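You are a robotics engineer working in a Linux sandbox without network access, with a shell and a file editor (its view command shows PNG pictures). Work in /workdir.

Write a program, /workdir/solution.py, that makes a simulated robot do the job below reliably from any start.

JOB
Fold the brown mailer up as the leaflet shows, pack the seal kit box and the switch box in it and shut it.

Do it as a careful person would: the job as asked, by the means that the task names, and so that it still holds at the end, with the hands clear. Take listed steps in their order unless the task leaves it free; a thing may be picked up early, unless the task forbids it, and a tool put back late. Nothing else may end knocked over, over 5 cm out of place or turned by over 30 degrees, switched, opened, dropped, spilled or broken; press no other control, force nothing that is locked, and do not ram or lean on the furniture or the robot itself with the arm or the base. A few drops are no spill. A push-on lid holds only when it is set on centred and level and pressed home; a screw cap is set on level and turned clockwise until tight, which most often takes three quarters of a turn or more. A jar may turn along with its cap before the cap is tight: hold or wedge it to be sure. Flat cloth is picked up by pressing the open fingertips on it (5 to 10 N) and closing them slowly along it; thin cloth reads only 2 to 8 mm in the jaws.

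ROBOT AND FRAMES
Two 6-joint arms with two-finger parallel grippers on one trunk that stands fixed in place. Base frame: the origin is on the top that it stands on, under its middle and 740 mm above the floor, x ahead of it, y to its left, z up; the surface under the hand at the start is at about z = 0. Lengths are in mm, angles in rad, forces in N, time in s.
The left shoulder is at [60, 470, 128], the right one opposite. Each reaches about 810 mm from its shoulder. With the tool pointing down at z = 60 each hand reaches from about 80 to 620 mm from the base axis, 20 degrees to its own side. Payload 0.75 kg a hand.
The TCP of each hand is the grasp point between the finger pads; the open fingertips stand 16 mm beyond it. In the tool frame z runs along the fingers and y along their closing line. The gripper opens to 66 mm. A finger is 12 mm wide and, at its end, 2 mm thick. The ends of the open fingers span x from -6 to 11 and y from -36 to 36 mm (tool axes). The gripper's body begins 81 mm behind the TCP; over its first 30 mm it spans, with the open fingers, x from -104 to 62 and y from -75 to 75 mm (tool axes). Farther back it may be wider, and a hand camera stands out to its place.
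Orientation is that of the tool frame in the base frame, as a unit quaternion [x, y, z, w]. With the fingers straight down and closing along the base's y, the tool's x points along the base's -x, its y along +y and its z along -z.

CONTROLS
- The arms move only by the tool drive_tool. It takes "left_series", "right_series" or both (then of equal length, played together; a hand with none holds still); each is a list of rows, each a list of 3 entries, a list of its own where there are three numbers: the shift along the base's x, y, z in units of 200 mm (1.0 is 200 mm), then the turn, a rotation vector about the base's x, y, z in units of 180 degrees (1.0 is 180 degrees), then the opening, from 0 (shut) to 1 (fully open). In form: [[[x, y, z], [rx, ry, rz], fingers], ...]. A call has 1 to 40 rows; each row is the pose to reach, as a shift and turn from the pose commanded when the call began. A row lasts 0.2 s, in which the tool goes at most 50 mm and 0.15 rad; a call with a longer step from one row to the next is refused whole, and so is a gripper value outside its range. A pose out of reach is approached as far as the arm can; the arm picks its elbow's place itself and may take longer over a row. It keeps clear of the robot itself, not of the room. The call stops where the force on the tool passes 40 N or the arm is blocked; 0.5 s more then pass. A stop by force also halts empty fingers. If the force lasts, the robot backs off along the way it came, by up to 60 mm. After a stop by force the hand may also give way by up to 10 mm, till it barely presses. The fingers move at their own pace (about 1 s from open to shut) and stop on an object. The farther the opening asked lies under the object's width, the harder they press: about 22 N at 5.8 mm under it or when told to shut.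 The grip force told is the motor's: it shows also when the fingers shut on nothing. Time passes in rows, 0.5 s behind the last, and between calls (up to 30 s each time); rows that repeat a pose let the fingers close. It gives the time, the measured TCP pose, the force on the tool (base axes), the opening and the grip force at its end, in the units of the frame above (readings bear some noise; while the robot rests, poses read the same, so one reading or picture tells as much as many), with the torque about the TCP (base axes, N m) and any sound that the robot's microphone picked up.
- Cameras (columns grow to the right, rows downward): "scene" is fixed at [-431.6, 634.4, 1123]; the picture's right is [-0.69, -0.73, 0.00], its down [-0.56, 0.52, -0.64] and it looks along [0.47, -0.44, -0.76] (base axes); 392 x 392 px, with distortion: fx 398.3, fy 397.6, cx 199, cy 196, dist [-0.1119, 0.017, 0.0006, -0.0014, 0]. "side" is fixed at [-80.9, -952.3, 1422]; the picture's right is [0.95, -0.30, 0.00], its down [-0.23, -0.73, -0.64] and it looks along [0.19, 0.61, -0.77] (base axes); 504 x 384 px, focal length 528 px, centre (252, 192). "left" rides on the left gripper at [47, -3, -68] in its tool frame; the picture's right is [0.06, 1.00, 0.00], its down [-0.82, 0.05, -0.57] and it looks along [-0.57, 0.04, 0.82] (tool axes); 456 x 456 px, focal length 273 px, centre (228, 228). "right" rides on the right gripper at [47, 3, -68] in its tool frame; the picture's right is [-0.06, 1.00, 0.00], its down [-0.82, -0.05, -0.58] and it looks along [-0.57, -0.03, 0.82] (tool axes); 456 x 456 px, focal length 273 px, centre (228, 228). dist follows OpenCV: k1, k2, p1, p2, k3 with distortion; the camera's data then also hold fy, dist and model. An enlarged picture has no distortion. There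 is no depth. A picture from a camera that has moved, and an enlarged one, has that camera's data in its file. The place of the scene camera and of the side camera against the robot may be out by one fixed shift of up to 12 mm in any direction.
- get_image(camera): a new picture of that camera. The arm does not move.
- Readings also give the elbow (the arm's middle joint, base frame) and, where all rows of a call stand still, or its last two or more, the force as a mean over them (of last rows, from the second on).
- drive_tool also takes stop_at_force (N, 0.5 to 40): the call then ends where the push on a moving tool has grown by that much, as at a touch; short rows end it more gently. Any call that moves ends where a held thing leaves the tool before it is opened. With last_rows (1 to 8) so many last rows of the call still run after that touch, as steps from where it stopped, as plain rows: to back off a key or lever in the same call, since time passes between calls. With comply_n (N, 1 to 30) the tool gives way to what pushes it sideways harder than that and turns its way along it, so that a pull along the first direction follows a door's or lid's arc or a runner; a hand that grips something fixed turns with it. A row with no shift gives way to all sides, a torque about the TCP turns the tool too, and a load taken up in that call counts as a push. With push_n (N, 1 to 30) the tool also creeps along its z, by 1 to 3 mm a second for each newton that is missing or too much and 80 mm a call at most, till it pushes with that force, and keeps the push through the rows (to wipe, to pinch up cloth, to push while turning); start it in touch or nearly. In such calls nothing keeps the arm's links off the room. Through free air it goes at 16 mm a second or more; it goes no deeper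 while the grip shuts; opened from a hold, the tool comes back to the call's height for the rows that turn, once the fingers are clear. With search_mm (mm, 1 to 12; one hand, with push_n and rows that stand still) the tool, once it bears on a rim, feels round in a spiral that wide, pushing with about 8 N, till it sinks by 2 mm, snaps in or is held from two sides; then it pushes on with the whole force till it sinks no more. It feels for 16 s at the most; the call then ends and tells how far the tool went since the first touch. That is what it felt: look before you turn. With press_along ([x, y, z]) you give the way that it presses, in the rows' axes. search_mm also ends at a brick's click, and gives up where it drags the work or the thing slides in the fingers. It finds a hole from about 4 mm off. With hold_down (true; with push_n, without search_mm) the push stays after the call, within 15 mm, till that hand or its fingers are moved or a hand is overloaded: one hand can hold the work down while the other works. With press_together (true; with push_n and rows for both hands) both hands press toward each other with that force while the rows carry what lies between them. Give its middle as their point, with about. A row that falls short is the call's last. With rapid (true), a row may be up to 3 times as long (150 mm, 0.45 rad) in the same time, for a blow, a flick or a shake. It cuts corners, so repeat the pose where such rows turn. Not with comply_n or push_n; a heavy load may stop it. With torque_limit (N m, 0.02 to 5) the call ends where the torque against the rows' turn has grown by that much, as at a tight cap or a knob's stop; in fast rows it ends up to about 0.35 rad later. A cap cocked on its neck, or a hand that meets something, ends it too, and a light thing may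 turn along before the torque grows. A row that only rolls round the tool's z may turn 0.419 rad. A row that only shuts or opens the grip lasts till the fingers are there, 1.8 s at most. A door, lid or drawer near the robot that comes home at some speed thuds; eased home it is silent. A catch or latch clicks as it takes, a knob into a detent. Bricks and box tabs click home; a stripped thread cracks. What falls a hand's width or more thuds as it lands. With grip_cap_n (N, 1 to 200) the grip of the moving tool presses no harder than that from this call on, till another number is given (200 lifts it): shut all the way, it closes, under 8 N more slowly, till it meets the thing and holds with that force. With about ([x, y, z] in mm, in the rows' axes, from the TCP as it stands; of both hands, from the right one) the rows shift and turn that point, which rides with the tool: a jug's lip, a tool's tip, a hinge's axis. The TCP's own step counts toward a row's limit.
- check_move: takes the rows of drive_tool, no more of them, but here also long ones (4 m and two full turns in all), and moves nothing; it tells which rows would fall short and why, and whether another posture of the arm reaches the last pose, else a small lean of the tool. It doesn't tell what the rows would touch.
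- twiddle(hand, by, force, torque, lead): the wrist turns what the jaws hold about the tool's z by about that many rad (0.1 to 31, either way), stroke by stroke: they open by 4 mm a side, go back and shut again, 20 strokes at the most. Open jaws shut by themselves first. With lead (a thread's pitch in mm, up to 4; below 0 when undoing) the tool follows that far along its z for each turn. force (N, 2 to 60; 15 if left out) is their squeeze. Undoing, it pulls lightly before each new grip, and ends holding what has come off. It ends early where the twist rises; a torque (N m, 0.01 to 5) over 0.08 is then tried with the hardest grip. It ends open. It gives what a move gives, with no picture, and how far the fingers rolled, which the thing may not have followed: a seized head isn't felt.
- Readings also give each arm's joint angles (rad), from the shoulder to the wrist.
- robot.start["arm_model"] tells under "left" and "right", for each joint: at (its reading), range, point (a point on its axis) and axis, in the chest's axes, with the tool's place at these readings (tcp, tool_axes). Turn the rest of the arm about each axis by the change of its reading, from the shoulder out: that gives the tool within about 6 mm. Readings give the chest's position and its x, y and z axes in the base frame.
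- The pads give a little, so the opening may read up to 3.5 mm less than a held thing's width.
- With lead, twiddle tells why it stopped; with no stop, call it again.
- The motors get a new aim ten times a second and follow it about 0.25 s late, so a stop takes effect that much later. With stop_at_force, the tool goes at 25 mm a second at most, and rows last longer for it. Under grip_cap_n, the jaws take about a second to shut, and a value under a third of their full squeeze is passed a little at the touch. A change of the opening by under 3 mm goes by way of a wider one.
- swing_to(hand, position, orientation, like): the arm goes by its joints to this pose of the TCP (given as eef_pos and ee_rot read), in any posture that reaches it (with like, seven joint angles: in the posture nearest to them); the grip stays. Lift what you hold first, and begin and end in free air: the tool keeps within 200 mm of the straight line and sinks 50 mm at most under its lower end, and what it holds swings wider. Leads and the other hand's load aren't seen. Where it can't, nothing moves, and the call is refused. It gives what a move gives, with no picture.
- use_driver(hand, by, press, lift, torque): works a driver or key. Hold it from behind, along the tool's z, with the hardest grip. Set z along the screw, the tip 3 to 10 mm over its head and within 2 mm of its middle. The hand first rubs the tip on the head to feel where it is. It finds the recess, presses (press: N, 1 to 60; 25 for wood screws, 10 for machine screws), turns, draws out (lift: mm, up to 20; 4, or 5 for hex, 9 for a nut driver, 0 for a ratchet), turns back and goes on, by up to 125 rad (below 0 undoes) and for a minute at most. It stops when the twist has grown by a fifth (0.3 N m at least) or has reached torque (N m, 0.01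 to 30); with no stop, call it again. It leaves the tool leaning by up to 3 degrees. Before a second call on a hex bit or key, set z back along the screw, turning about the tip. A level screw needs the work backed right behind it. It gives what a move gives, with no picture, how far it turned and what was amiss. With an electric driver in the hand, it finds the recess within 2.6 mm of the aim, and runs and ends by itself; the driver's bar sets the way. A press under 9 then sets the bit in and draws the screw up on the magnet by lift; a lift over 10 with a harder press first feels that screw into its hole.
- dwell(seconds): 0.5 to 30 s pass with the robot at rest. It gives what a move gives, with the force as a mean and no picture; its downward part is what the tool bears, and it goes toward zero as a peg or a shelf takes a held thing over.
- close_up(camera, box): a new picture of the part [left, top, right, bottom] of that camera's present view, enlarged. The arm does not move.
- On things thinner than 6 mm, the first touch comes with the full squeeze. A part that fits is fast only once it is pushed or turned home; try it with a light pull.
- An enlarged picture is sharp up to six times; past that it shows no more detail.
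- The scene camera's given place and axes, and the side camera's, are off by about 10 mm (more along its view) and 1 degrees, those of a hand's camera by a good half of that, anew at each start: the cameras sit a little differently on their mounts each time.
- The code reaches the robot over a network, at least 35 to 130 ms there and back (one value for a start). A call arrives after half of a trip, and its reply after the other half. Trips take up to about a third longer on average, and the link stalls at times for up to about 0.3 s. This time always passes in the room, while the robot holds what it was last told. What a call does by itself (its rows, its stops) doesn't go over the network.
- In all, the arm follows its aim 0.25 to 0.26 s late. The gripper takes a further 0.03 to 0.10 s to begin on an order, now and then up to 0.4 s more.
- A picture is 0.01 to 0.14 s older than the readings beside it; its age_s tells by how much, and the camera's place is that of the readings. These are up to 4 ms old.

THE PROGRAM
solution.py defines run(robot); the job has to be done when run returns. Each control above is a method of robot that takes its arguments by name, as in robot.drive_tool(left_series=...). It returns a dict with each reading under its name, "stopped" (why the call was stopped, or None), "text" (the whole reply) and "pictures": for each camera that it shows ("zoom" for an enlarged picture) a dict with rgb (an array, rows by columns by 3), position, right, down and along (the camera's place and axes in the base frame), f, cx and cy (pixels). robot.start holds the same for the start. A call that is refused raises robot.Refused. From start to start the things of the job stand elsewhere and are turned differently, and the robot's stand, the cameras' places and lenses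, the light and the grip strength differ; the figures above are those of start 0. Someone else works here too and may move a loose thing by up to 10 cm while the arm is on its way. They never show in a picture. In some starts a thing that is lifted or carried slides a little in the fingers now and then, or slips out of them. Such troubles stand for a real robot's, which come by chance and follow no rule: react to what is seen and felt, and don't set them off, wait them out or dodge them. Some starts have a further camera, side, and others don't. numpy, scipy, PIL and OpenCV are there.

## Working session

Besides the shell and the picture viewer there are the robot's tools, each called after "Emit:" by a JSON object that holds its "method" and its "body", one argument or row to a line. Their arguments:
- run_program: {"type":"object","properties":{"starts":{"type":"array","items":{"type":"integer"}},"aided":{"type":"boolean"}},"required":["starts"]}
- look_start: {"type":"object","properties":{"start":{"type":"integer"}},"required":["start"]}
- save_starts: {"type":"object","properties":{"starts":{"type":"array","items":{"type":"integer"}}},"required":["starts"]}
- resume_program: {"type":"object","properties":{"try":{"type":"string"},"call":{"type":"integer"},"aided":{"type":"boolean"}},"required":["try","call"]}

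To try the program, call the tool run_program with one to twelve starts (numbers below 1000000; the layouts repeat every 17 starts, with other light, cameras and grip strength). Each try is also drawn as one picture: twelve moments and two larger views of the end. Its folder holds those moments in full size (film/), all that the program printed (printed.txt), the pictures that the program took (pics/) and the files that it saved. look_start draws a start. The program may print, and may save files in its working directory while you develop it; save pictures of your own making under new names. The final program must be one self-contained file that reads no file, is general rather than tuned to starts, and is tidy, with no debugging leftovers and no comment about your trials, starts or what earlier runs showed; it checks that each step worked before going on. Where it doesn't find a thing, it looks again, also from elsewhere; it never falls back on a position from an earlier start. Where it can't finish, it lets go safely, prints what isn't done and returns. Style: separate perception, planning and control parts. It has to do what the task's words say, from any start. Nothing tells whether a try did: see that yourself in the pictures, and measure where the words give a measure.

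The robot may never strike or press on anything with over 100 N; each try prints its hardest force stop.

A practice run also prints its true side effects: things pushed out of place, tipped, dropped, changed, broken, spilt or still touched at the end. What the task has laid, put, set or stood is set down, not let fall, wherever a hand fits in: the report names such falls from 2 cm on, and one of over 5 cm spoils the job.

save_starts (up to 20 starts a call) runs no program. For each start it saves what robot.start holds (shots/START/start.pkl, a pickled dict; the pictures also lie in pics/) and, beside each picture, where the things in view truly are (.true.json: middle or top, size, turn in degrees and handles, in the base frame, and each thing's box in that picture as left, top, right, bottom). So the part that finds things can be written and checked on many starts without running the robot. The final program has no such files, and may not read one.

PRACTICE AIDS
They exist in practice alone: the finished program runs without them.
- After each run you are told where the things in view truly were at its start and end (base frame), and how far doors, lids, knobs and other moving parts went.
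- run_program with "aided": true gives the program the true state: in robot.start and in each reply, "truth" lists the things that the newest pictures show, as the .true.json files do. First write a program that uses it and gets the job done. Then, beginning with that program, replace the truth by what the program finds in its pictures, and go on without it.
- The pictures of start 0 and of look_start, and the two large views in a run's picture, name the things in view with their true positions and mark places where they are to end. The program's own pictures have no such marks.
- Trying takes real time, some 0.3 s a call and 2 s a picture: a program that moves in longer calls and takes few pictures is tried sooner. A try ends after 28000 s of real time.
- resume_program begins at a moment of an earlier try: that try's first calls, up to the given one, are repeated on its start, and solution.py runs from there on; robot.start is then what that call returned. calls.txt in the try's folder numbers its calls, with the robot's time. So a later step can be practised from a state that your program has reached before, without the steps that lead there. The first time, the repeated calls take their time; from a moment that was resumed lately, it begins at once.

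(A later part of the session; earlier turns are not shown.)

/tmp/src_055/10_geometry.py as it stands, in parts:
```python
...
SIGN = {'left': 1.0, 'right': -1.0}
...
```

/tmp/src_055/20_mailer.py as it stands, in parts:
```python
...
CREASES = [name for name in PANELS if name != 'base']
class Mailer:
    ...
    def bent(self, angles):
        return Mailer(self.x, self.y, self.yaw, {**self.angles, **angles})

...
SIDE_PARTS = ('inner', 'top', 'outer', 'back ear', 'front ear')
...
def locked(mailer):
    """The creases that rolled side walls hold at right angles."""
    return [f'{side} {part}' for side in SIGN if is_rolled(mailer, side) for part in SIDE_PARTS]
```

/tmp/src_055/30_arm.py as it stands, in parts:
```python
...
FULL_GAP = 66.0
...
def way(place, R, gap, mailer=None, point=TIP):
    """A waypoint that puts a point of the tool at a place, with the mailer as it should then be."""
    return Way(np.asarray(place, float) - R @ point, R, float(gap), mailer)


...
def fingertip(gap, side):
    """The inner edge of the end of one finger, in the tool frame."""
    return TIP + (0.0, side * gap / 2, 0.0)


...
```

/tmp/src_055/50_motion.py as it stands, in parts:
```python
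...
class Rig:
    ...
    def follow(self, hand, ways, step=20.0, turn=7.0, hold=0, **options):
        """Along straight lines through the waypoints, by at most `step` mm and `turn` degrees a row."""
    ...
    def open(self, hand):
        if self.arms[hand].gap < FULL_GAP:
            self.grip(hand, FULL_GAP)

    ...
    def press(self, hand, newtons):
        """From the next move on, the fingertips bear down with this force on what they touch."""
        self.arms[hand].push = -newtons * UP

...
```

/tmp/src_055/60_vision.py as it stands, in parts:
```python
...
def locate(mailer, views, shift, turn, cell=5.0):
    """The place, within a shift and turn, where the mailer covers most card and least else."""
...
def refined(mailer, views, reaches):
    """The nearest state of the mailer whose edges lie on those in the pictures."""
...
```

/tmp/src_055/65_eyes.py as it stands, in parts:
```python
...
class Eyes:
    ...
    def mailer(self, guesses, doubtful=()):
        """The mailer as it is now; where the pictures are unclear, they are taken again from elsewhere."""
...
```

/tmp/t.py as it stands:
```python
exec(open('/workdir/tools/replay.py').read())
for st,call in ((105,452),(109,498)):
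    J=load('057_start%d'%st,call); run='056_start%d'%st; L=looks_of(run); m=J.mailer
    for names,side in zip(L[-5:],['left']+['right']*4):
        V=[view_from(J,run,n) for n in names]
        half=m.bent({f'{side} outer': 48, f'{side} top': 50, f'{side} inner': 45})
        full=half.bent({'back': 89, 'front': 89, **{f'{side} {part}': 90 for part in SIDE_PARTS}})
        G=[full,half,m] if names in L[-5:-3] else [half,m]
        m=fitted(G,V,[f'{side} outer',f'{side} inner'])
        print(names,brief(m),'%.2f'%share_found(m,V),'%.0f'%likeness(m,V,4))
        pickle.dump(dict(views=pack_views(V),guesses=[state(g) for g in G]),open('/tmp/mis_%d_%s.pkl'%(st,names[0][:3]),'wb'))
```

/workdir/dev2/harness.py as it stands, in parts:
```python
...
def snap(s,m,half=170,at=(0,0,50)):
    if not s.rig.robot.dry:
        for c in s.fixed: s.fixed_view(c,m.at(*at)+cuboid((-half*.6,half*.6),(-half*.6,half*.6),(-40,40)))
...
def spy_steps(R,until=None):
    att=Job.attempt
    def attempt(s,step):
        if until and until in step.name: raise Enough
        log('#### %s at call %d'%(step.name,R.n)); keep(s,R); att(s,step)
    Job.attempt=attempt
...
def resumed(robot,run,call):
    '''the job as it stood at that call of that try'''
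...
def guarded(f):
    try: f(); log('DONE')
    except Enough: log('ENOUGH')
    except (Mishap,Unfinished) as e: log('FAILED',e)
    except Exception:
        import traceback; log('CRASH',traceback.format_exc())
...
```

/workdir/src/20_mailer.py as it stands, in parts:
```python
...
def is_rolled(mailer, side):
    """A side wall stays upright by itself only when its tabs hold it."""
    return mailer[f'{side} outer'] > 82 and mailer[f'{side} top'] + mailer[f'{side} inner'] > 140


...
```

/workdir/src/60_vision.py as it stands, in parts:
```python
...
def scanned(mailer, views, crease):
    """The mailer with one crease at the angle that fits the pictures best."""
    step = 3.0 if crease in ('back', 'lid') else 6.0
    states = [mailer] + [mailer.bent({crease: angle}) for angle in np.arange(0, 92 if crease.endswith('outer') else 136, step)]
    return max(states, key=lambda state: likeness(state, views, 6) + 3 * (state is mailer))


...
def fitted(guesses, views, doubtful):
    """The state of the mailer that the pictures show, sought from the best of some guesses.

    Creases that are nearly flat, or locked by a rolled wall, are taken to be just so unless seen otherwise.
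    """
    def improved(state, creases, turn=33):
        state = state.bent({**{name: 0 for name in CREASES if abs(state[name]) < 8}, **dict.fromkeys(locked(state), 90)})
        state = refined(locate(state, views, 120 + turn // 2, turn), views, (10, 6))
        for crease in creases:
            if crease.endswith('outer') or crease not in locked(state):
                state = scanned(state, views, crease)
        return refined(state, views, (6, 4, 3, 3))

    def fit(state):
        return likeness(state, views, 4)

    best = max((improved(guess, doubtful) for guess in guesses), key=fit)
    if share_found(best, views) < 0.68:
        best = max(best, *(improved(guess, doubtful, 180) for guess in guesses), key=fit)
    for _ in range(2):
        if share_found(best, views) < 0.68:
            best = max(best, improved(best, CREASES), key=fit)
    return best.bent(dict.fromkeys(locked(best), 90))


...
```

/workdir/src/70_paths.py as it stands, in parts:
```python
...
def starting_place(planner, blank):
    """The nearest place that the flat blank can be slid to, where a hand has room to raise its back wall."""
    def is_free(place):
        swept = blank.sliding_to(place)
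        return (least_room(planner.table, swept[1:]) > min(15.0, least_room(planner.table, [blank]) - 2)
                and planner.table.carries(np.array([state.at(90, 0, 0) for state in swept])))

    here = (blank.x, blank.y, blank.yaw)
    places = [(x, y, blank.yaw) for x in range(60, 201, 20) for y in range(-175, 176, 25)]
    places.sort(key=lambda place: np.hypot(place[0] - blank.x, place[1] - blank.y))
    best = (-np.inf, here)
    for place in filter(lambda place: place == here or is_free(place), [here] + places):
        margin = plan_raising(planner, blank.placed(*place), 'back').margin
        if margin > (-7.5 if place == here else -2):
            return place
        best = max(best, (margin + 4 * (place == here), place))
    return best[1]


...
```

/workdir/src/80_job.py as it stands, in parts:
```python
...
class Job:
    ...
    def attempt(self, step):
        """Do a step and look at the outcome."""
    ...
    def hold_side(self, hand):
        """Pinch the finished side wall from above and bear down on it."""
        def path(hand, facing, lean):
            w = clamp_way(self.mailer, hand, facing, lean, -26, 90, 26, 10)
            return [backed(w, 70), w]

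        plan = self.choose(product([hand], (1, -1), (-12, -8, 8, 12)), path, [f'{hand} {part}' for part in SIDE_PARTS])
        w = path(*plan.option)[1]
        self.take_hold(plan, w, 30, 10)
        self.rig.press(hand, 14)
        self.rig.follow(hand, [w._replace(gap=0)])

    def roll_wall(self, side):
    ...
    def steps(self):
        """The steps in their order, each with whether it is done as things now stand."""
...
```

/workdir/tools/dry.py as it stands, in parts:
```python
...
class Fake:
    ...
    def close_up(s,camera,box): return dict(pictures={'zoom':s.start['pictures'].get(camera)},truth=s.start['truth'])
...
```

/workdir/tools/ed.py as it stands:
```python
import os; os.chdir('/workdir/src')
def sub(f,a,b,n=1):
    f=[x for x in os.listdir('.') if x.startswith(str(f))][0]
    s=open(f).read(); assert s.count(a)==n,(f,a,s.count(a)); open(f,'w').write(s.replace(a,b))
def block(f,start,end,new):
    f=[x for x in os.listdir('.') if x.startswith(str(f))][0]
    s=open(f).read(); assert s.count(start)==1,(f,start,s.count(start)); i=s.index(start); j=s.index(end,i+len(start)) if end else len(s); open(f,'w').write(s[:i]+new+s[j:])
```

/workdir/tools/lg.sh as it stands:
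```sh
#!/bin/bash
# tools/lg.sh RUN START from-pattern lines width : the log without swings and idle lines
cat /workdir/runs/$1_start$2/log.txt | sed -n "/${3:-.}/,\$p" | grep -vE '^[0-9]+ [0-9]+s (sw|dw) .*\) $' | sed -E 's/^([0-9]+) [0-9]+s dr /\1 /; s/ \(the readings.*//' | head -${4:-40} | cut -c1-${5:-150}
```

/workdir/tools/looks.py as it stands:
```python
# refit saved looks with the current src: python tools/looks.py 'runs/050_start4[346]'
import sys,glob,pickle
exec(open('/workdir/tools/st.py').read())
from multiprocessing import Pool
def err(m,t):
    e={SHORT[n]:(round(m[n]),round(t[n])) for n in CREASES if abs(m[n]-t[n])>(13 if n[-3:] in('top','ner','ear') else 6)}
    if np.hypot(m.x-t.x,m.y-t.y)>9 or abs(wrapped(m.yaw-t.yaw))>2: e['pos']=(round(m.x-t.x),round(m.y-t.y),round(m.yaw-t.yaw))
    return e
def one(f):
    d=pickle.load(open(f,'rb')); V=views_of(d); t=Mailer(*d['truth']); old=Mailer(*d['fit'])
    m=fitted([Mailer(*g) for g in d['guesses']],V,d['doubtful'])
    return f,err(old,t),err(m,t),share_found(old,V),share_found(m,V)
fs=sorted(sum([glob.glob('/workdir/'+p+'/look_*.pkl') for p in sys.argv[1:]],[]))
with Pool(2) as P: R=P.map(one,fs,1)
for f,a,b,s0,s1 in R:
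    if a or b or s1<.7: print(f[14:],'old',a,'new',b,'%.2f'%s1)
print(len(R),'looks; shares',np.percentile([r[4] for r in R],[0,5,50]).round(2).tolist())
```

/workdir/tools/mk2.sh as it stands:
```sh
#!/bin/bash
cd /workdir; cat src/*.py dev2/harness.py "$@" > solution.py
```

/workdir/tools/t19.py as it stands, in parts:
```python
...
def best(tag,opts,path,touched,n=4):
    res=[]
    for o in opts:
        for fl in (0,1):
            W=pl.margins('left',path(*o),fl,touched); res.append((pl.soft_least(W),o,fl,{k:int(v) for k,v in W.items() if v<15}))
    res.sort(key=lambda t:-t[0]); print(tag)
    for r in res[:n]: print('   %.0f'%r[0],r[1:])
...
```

```bash
cd /workdir && cat > /tmp/e.py <<'E'
exec(open('/workdir/tools/ed.py').read())
sub(20,"    return mailer[f'{side} outer'] > 82 and mailer[f'{side} top'] + mailer[f'{side} inner'] > 140\n","    return mailer[f'{side} outer'] > 80\n")
sub(20,"for part in SIDE_PARTS]\n","""for part in SIDE_PARTS]


def squared(mailer):
    return mailer.bent(dict.fromkeys(locked(mailer), 90))
""")
sub(60,"""    states = [mailer] + [mailer.bent({crease: angle}) for angle in np.arange(0, 92 if crease.endswith('outer') else 136, step)]
""","""    angles = np.arange(0, 92 if crease.endswith('outer') else 136, step)
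    states = [mailer] + [squared(mailer.bent({crease: angle})) for angle in angles]
""")
sub(60,"""        state = state.bent({**{name: 0 for name in CREASES if abs(state[name]) < 8}, **dict.fromkeys(locked(state), 90)})
        state = refined(locate(state, views, 120 + turn // 2, turn), views, (10, 6))
""","""        state = squared(state.bent({name: 0 for name in CREASES if abs(state[name]) < 8}))
        state = squared(refined(locate(state, views, 120 + turn // 2, turn), views, (10, 6)))
""")
sub(60,"        return refined(state, views, (6, 4, 3, 3))\n","        return squared(refined(state, views, (6, 4, 3, 3)))\n")
sub(60,"    return best.bent(dict.fromkeys(locked(best), 90))\n","    return best\n")
E
python3 /tmp/e.py; OMP_NUM_THREADS=1 python3 /tmp/t.py; ls runs/05[2-9]_*/look_*.pkl | wc -l; sed -i "s/    m=fitted(\[Mailer(\*g) for g in d\['guesses'\]\],V,d\['doubtful'\])/    D=d['doubtful']; D=['front']+D if len(D)==2 and 'inner' in D[1] else D\n    m=fitted([Mailer(*g) for g in d['guesses']],V,D)/" tools/looks.py; time OMP_NUM_THREADS=1 python3 tools/looks.py 'runs/05[2-9]_*' | cut -c1-220
```

```text
['543_left', '551_right', '552_zoom', '553_zoom'] M(274,-1,1) ba=84 li=3 fr=90 lbe=90 lfe=90 lo=90 lt=90 li=90 rw=-3 rbe=76 rfe=85 ro=29 ri=-6 0.76 589
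['594_left', '602_right', '603_zoom', '604_zoom'] M(273,-1,2) ba=83 fr=90 lw=3 lbe=90 lfe=90 lo=90 lt=90 li=90 rbe=90 rfe=90 ro=90 rt=90 ri=90 0.80 566
['644_left', '649_right', '650_zoom', '651_zoom'] M(271,-3,1) ba=85 fr=90 lbe=90 lfe=90 lo=90 lt=90 li=90 rbe=90 rfe=90 ro=90 rt=90 ri=90 0.81 682
['692_left', '697_right', '698_zoom', '699_zoom'] M(270,-3,2) ba=84 fr=89 lbe=90 lfe=90 lo=90 lt=90 li=90 rbe=90 rfe=90 ro=90 rt=90 ri=90 0.79 564
['739_left', '744_right', '745_zoom', '746_zoom'] M(267,-3,2) ba=85 fr=90 lbe=90 lfe=90 lo=90 lt=90 li=90 rbe=90 rfe=90 ro=90 rt=90 ri=90 0.78 556
['648_left', '656_right', '657_zoom', '658_zoom'] M(280,2,-1) ba=86 fr=89 lbe=90 lfe=90 lo=90 lt=90 li=90 rbe=77 rfe=82 ro=31 ri=-5 0.88 911
['697_left', '705_right', '706_zoom', '707_zoom'] M(279,4,-0) ba=86 fr=87 lbe=90 lfe=90 lo=90 lt=90 li=90 rbe=90 rfe=90 ro=90 rt=90 ri=90 0.87 906
['747_left', '752_right', '753_zoom', '754_zoom'] M(277,5,0) ba=86 fr=87 lbe=90 lfe=90 lo=90 lt=90 li=90 rbe=90 rfe=90 ro=90 rt=90 ri=90 0.86 910
['794_left', '800_right', '801_zoom', '802_zoom'] M(274,6,0) ba=86 fr=87 lbe=90 lfe=90 lo=90 lt=90 li=90 rbe=90 rfe=90 ro=90 rt=90 ri=90 0.87 907
['842_left', '847_right', '848_zoom', '849_zoom'] M(271,7,0) ba=86 fr=87 lbe=90 lfe=90 lo=90 lt=90 li=90 rbe=90 rfe=90 ro=90 rt=90 ri=90 0.86 878
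456
052_start34/look_773.pkl old {'tu': (132, 88)} new {} 0.93
052_start38/look_761.pkl old {'tu': (126, 88)} new {} 0.93
052_start39/look_773.pkl old {'tu': (102, 88)} new {'tu': (102, 88)} 0.91
052_start40/look_503.pkl old {'tu': (-6, 0)} new {'tu': (-6, 0)} 0.82
052_start43/look_722.pkl old {'tu': (133, 88)} new {'tu': (133, 88)} 0.93
052_start45/look_764.pkl old {'tu': (132, 88)} new {'tu': (132, 88)} 0.93
052_start47/look_741.pkl old {} new {'tu': (132, 88)} 0.94
053_start48/look_204.pkl old {} new {} 0.67
053_start48/look_233.pkl old {} new {} 0.69
053_start48/look_266.pkl old {} new {} 0.69
054_start34/look_779.pkl old {'tu': (120, 88)} new {'tu': (120, 88)} 0.93
054_start36/look_782.pkl old {'tu': (126, 88)} new {} 0.94
054_start37/look_258.pkl old {'rfe': (33, 20)} new {'rfe': (33, 20)} 0.85
054_start37/look_728.pkl old {'tu': (126, 88)} new {'tu': (126, 88)} 0.92
054_start41/look_822.pkl old {'tu': (126, 89)} new {'tu': (126, 89)} 0.92
054_start46/look_764.pkl old {'tu': (82, 88)} new {'tu': (82, 88)} 0.91
054_start48/look_324.pkl old {'tu': (11, 0)} new {'tu': (11, 0)} 0.81
054_start48/look_351.pkl old {'tu': (11, 0)} new {'tu': (11, 0)} 0.75
054_start48/look_661.pkl old {'rt': (50, 81)} new {} 0.87
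054_start48/look_685.pkl old {'ba': (123, 86), 'li': (11, -1), 'lo': (80, 90), 'lt': (114, 83), 'rw': (18, 0), 'rbe': (14, 90), 'ro': (24, 90), 'rt': (0, 86), 'pos': (34, -99, 8)} new {'ba': (130, 86), 'fr': (107, 89), '
054_start48/look_693.pkl old {'ba': (128, 86), 'li': (6, 96), 'lo': (76, 90), 'lt': (0, 83), 'rw': (12, 0), 'rbe': (24, 90), 'rfe': (0, 90), 'ro': (42, 90), 'rt': (18, 86), 'pos': (38, -106, 7)} new {'ba': (133, 86), 'li
054_start48/look_711.pkl old {'ba': (119, 86), 'li': (23, -1), 'fr': (81, 89), 'lw': (10, 0), 'rfe': (132, 90), 'pos': (-22, 3, 28)} new {'ba': (113, 86), 'li': (30, -1), 'fr': (81, 89), 'lw': (28, 0), 'rw': (119, 0), 'p
057_start109/look_552.pkl old {'fr': (76, 84)} new {} 0.85
456 looks; shares [0.17, 0.8, 0.88]
real	6m6.645s
user	12m5.577s
sys	0m0.478s
```

```bash
cd /workdir && cat > dev2/x4.py <<'E'
def crease_top(self, side, clamp):
    rig = self.rig
    def at(depth,gap,e=30):
        w=clamp(e,depth,24,2); s=SIGN[side]
        return way(w.P+w.R@fingertip(24,s),w.R,gap,w.mailer,fingertip(gap,s))
    over = [clamp(30, 14, FULL_GAP, 2), at(8,24)]
    rig.follow(side, over + [at(17,24)], step=6, loose=True)
    rig.press(side, 12)
    rig.follow(side, [at(20,24)], hold=2, loose=True)
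    rig.follow(side, [at(20,g) for g in (26,28,30,32,34,36)], hold=2, loose=True)
    for n in (18,24,30):
        rig.press(side, n)
        rig.follow(side, [at(22,36)], hold=5, loose=True)
    rig.robot.close_up(camera='right',box=[100,100,356,356]); self.eyes.snap(self.mailer,90,(0,95,50))
    rig.press(side, 0)
    rig.follow(side, [at(8,36),over[0]], step=6, loose=True)
Job.crease_top=crease_top
def run(robot):
    J,R=resumed(robot,'057_start109',552); spy_steps(R)
    global brief
    b=brief
    brief=lambda m,ref=None:b(m,ref)+' [%.1f %.1f]'%(m['back'],m['front'])
    J.mailer=J.mailer.bent({'front':84})
    guarded(lambda:J.attempt(next(s for s in J.steps() if not s.done)))
E
tools/mk2.sh dev2/x4.py
```

```text
(no output)
```

Emit:
{"method": "resume_program", "body": {
  "try": "057_start109",
  "call": 552,
  "aided": true
}}

```text
start 109: the program ran to its end; ended at 948 s after 64 calls; force stops 0; side effects: none; picture: runs/061_start109/film.png
truly, at the start (base frame, mm): brown mailer middle [141.0, 142.0, 2.0], turned -107.0 degrees; seal kit box middle [421.0, 5.0, 13.0], turned -151.0 degrees; brown mailer inside top [145.0, 141.0, 3.0], turned -107.0 degrees; switch box middle [334.0, -280.0, 11.0], turned -82.0 degrees; brown mailer left lid wing middle [356.0, 194.0, 2.0], turned to 0.0 degrees (shut 90.0, open 0.0); brown mailer right lid wing middle [290.0, -21.0, 2.0], turned to 0.0 degrees (shut 90.0, open 0.0); brown mailer lid middle [322.0, 87.0, 2.0], turned to -0.0 degrees (shut 90.0, open 0.0); brown mailer left back ear middle [267.0, 232.0, 2.0], turned to 0.0 degrees (shut 90.0, open 0.0); brown mailer back wall middle [233.0, 114.0, 2.0], turned to -0.0 degrees (shut 90.0, open 0.0); brown mailer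 tuck flap middle [409.0, 60.0, 2.0], turned to -0.0 degrees (shut 90.0, open 0.0); brown mailer right back ear middle [195.0, -3.0, 2.0], turned to 0.0 degrees (shut 90.0, open 0.0); brown mailer left outer wall middle [180.0, 269.0, 2.0], turned to -0.0 degrees (shut 90.0, open 0.0); brown mailer left wall top middle [191.0, 304.0, 2.0], turned to -0.0 degrees (shut 90.0, open 0.0); brown mailer left inner wall middle [202.0, 340.0, 2.0], turned to -0.0 degrees (shut 90.0, open 0.0); mailer leaflet middle [601.0, 129.0, 133.0], turned -91.0 degrees; brown mailer right outer wall middle [102.0, 15.0, 2.0], turned to 0.0 degrees (shut 90.0, open 0.0)
truly, at the end (base frame, mm): brown mailer middle [281.0, -7.0, 2.0], turned -92.0 degrees; seal kit box middle [413.0, 401.0, 10.0], turned 0.0 degrees; brown mailer inside top [285.0, -7.0, 3.0], turned -92.0 degrees; switch box middle [422.0, -321.0, 11.0], turned 0.0 degrees; brown mailer tuck flap middle [375.0, -11.0, 217.0], turned to -0.0 degrees (shut 90.0, open 0.0); brown mailer left lid wing middle [366.0, 102.0, 129.0], turned to 0.1 degrees (shut 90.0, open 0.0); brown mailer right lid wing middle [357.0, -123.0, 129.0], turned to -0.6 degrees (shut 90.0, open 0.0); brown mailer left inner wall middle [286.0, 104.0, 72.0], turned to 71.1 degrees (shut 90.0, open 0.0); brown mailer lid middle [361.0, -10.0, 128.0], turned to -0.2 degrees (shut 90.0, open 0.0); brown mailer left wall top middle [287.0, 135.0, 57.0], turned to 38.2 degrees (shut 90.0, open 0.0); brown mailer right inner wall middle [273.0, -203.0, 47.0], turned to 0.7 degrees (shut 90.0, open 0.0); brown mailer left front ear middle [248.0, 91.0, 37.0], turned to 86.5 degrees (shut 90.0, open 0.0); brown mailer right wall top middle [275.0,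 -170.0, 31.0], turned to 0.6 degrees (shut 90.0, open 0.0); brown mailer left back ear middle [325.0, 91.0, 38.0], turned to 80.0 degrees (shut 90.0, open 0.0); brown mailer left outer wall middle [287.0, 113.0, 28.0], turned to 49.6 degrees (shut 90.0, open 0.0); brown mailer right back ear middle [318.0, -114.0, 38.0], turned to 68.8 degrees (shut 90.0, open 0.0)
truly, parts that move: brown mailer left lid wing turns from 90 (shut) to 0 (open) degrees: 0 at the start, 0 to 0.1 on the way, 0.1 at the end; brown mailer right lid wing turns from 90 (shut) to 0 (open) degrees: 0 at the start, -0.6 to 0.7 on the way, -0.6 at the end; brown mailer lid turns from 90 (shut) to 0 (open) degrees: -0 at the start, -0.2 to -0 on the way, -0.2 at the end; brown mailer left back ear turns from 90 (shut) to 0 (open) degrees: 0 at the start, 0 to 90 on the way, 80 at the end; brown mailer back wall turns from 90 (shut) to 0 (open) degrees: -0 at the start, -0 to 88.3 on the way, 81.8 at the end; brown mailer tuck flap turns from 90 (shut) to 0 (open) degrees: -0 at the start, -0 to -0 on the way, -0 at the end; brown mailer right back ear turns from 90 (shut) to 0 (open) degrees: 0 at the start, 0 to 88.5 on the way, 68.8 at the end; brown mailer left outer wall turns from 90 (shut) to 0 (open) degrees: -0 at the start, -0 to 90.4 on the way, 49.6 at the end
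```

```bash
cd /workdir; tools/lg.sh 061 109 'rolling the left wall' 36 150 | tail -26; ls runs/061_start109/pics | grep png | tr '\n' ' '
```

```text
564 r e5/2 F[ 0 -3 11] g64.9/0 M(282,-2,-1)  [80.7 86.3]
565 r e5/2 F[-1 -5 11] g58.4/0 M(282,-2,-1) ba=84 fr=89 rbe=75 rfe=85 [83.6 88.8]
566 r e5/2 F[-2 -6 14] g54.6/0 M(282,-2,-1) ba=85 rbe=78 [85.3 90.2]
567 r e4/2 F[-2 -5 13] g51.5/0 M(282,-2,-1) ba=87 rbe=82 rfe=88 [87.1 91.3]
568 l e1/0 F[-1 5 1] g65.7/1 M(282,-2,-1) lbe=89 lfe=89 lo=87 rbe=85 [87.2 91.4]
569 l e1/0 F[0 0 4] g24.1/1 M(281,-3,-0) lo=90 rbe=87 rfe=92 [88.0 91.2]
570 l e3/1 F[ 2 0 11] g25.7/4 M(281,-3,-0) lo=88 lt=66 li=74 [88.0 91.2]
571 l e4/1 F[ 1 -5 8] g38.1/3 M(282,-3,-0) lo=83 lt=50 li=76 [88.0 91.2]
572 l e3/1 F[ 2 -5 14] g39.5/7 M(282,-2,-0) li=78 [88.0 91.2]
573 l e3/1 F[ 0 -6 16] g40.0/8 M(282,-2,-0)  [88.0 91.3]
574 l e4/1 F[ 1 -9 20] g41.6/11 M(282,-2,-0)  [88.0 91.3]
578 l e3/0 F[ 0 1 -3] g66.0/1 M(281,-3,-0) lo=89 lt=38 li=71 [88.2 91.3]
579 l e1/0 F[-2 5 1] g65.7/0 M(281,-2,-0) lo=87 [88.3 91.4]
580 l e3/1 F[ 3 -4 0] g26.4/2 M(281,-3,0) lo=89 lt=57 li=104 rbe=79 rfe=87 [87.8 90.6] NOTE ['stopped in row 18 (left hand): the held thing left the t
581 904s sw r e5/2 F[-2 -1 12] g51.4/0 M(282,-7,1) ba=86 li=109 rbe=76 rfe=85 [85.5 90.5]
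582 904s sw l e2/0 F[-3 3 1] g24.4/1 M(282,-7,1) li=107 [85.6 90.5]
583 l e3/0 F[-2 3 -1] g24.4/0 M(282,-7,1)  [85.6 90.5]
584 l e1/0 F[-2 6 3] g8.4/22 M(282,-11,0) lt=61 li=119 rfe=90 [85.5 91.3]
585 l e6/1 F[ 5 -16 -2] g9.3/22 M(279,-6,-0) rbe=72 rfe=86 ro=21 [85.5 91.3]
586 l e5/1 F[ 6 -17 -3] g10.5/22 M(279,-5,-0) rbe=70 ro=19 [85.5 91.3]
587 l e3/1 F[-2 1 1] g8.4/22 M(279,-3,-0) lt=61 [85.5 91.3]
588 l e4/1 F[-3 2 1] g8.3/22 M(279,-3,-0)  [85.5 91.3]
589 l e3/1 F[ 5 -11 -1] g9.0/22 M(279,-3,-0)  [85.5 91.2]
590 l e4/1 F[ 6 -15 -2] g10.3/21 M(279,-3,-0)  [85.5 91.2]
591 l e2/0 F[-3 2 1] g8.5/22 M(279,-3,-1) lt=62 [85.5 91.2]
592 l e3/1 F[-3 4 1] g8.4/22 M(279,-3,-1)  [85.5 91.2]
607_zoom.png 611_zoom.png 612_zoom.png 615_zoom.png 616_zoom.png 630_zoom.png 631_zoom.png 632_zoom.png 665_left.png 670_right.png 671_zoom.png 672_zoom.png 
```

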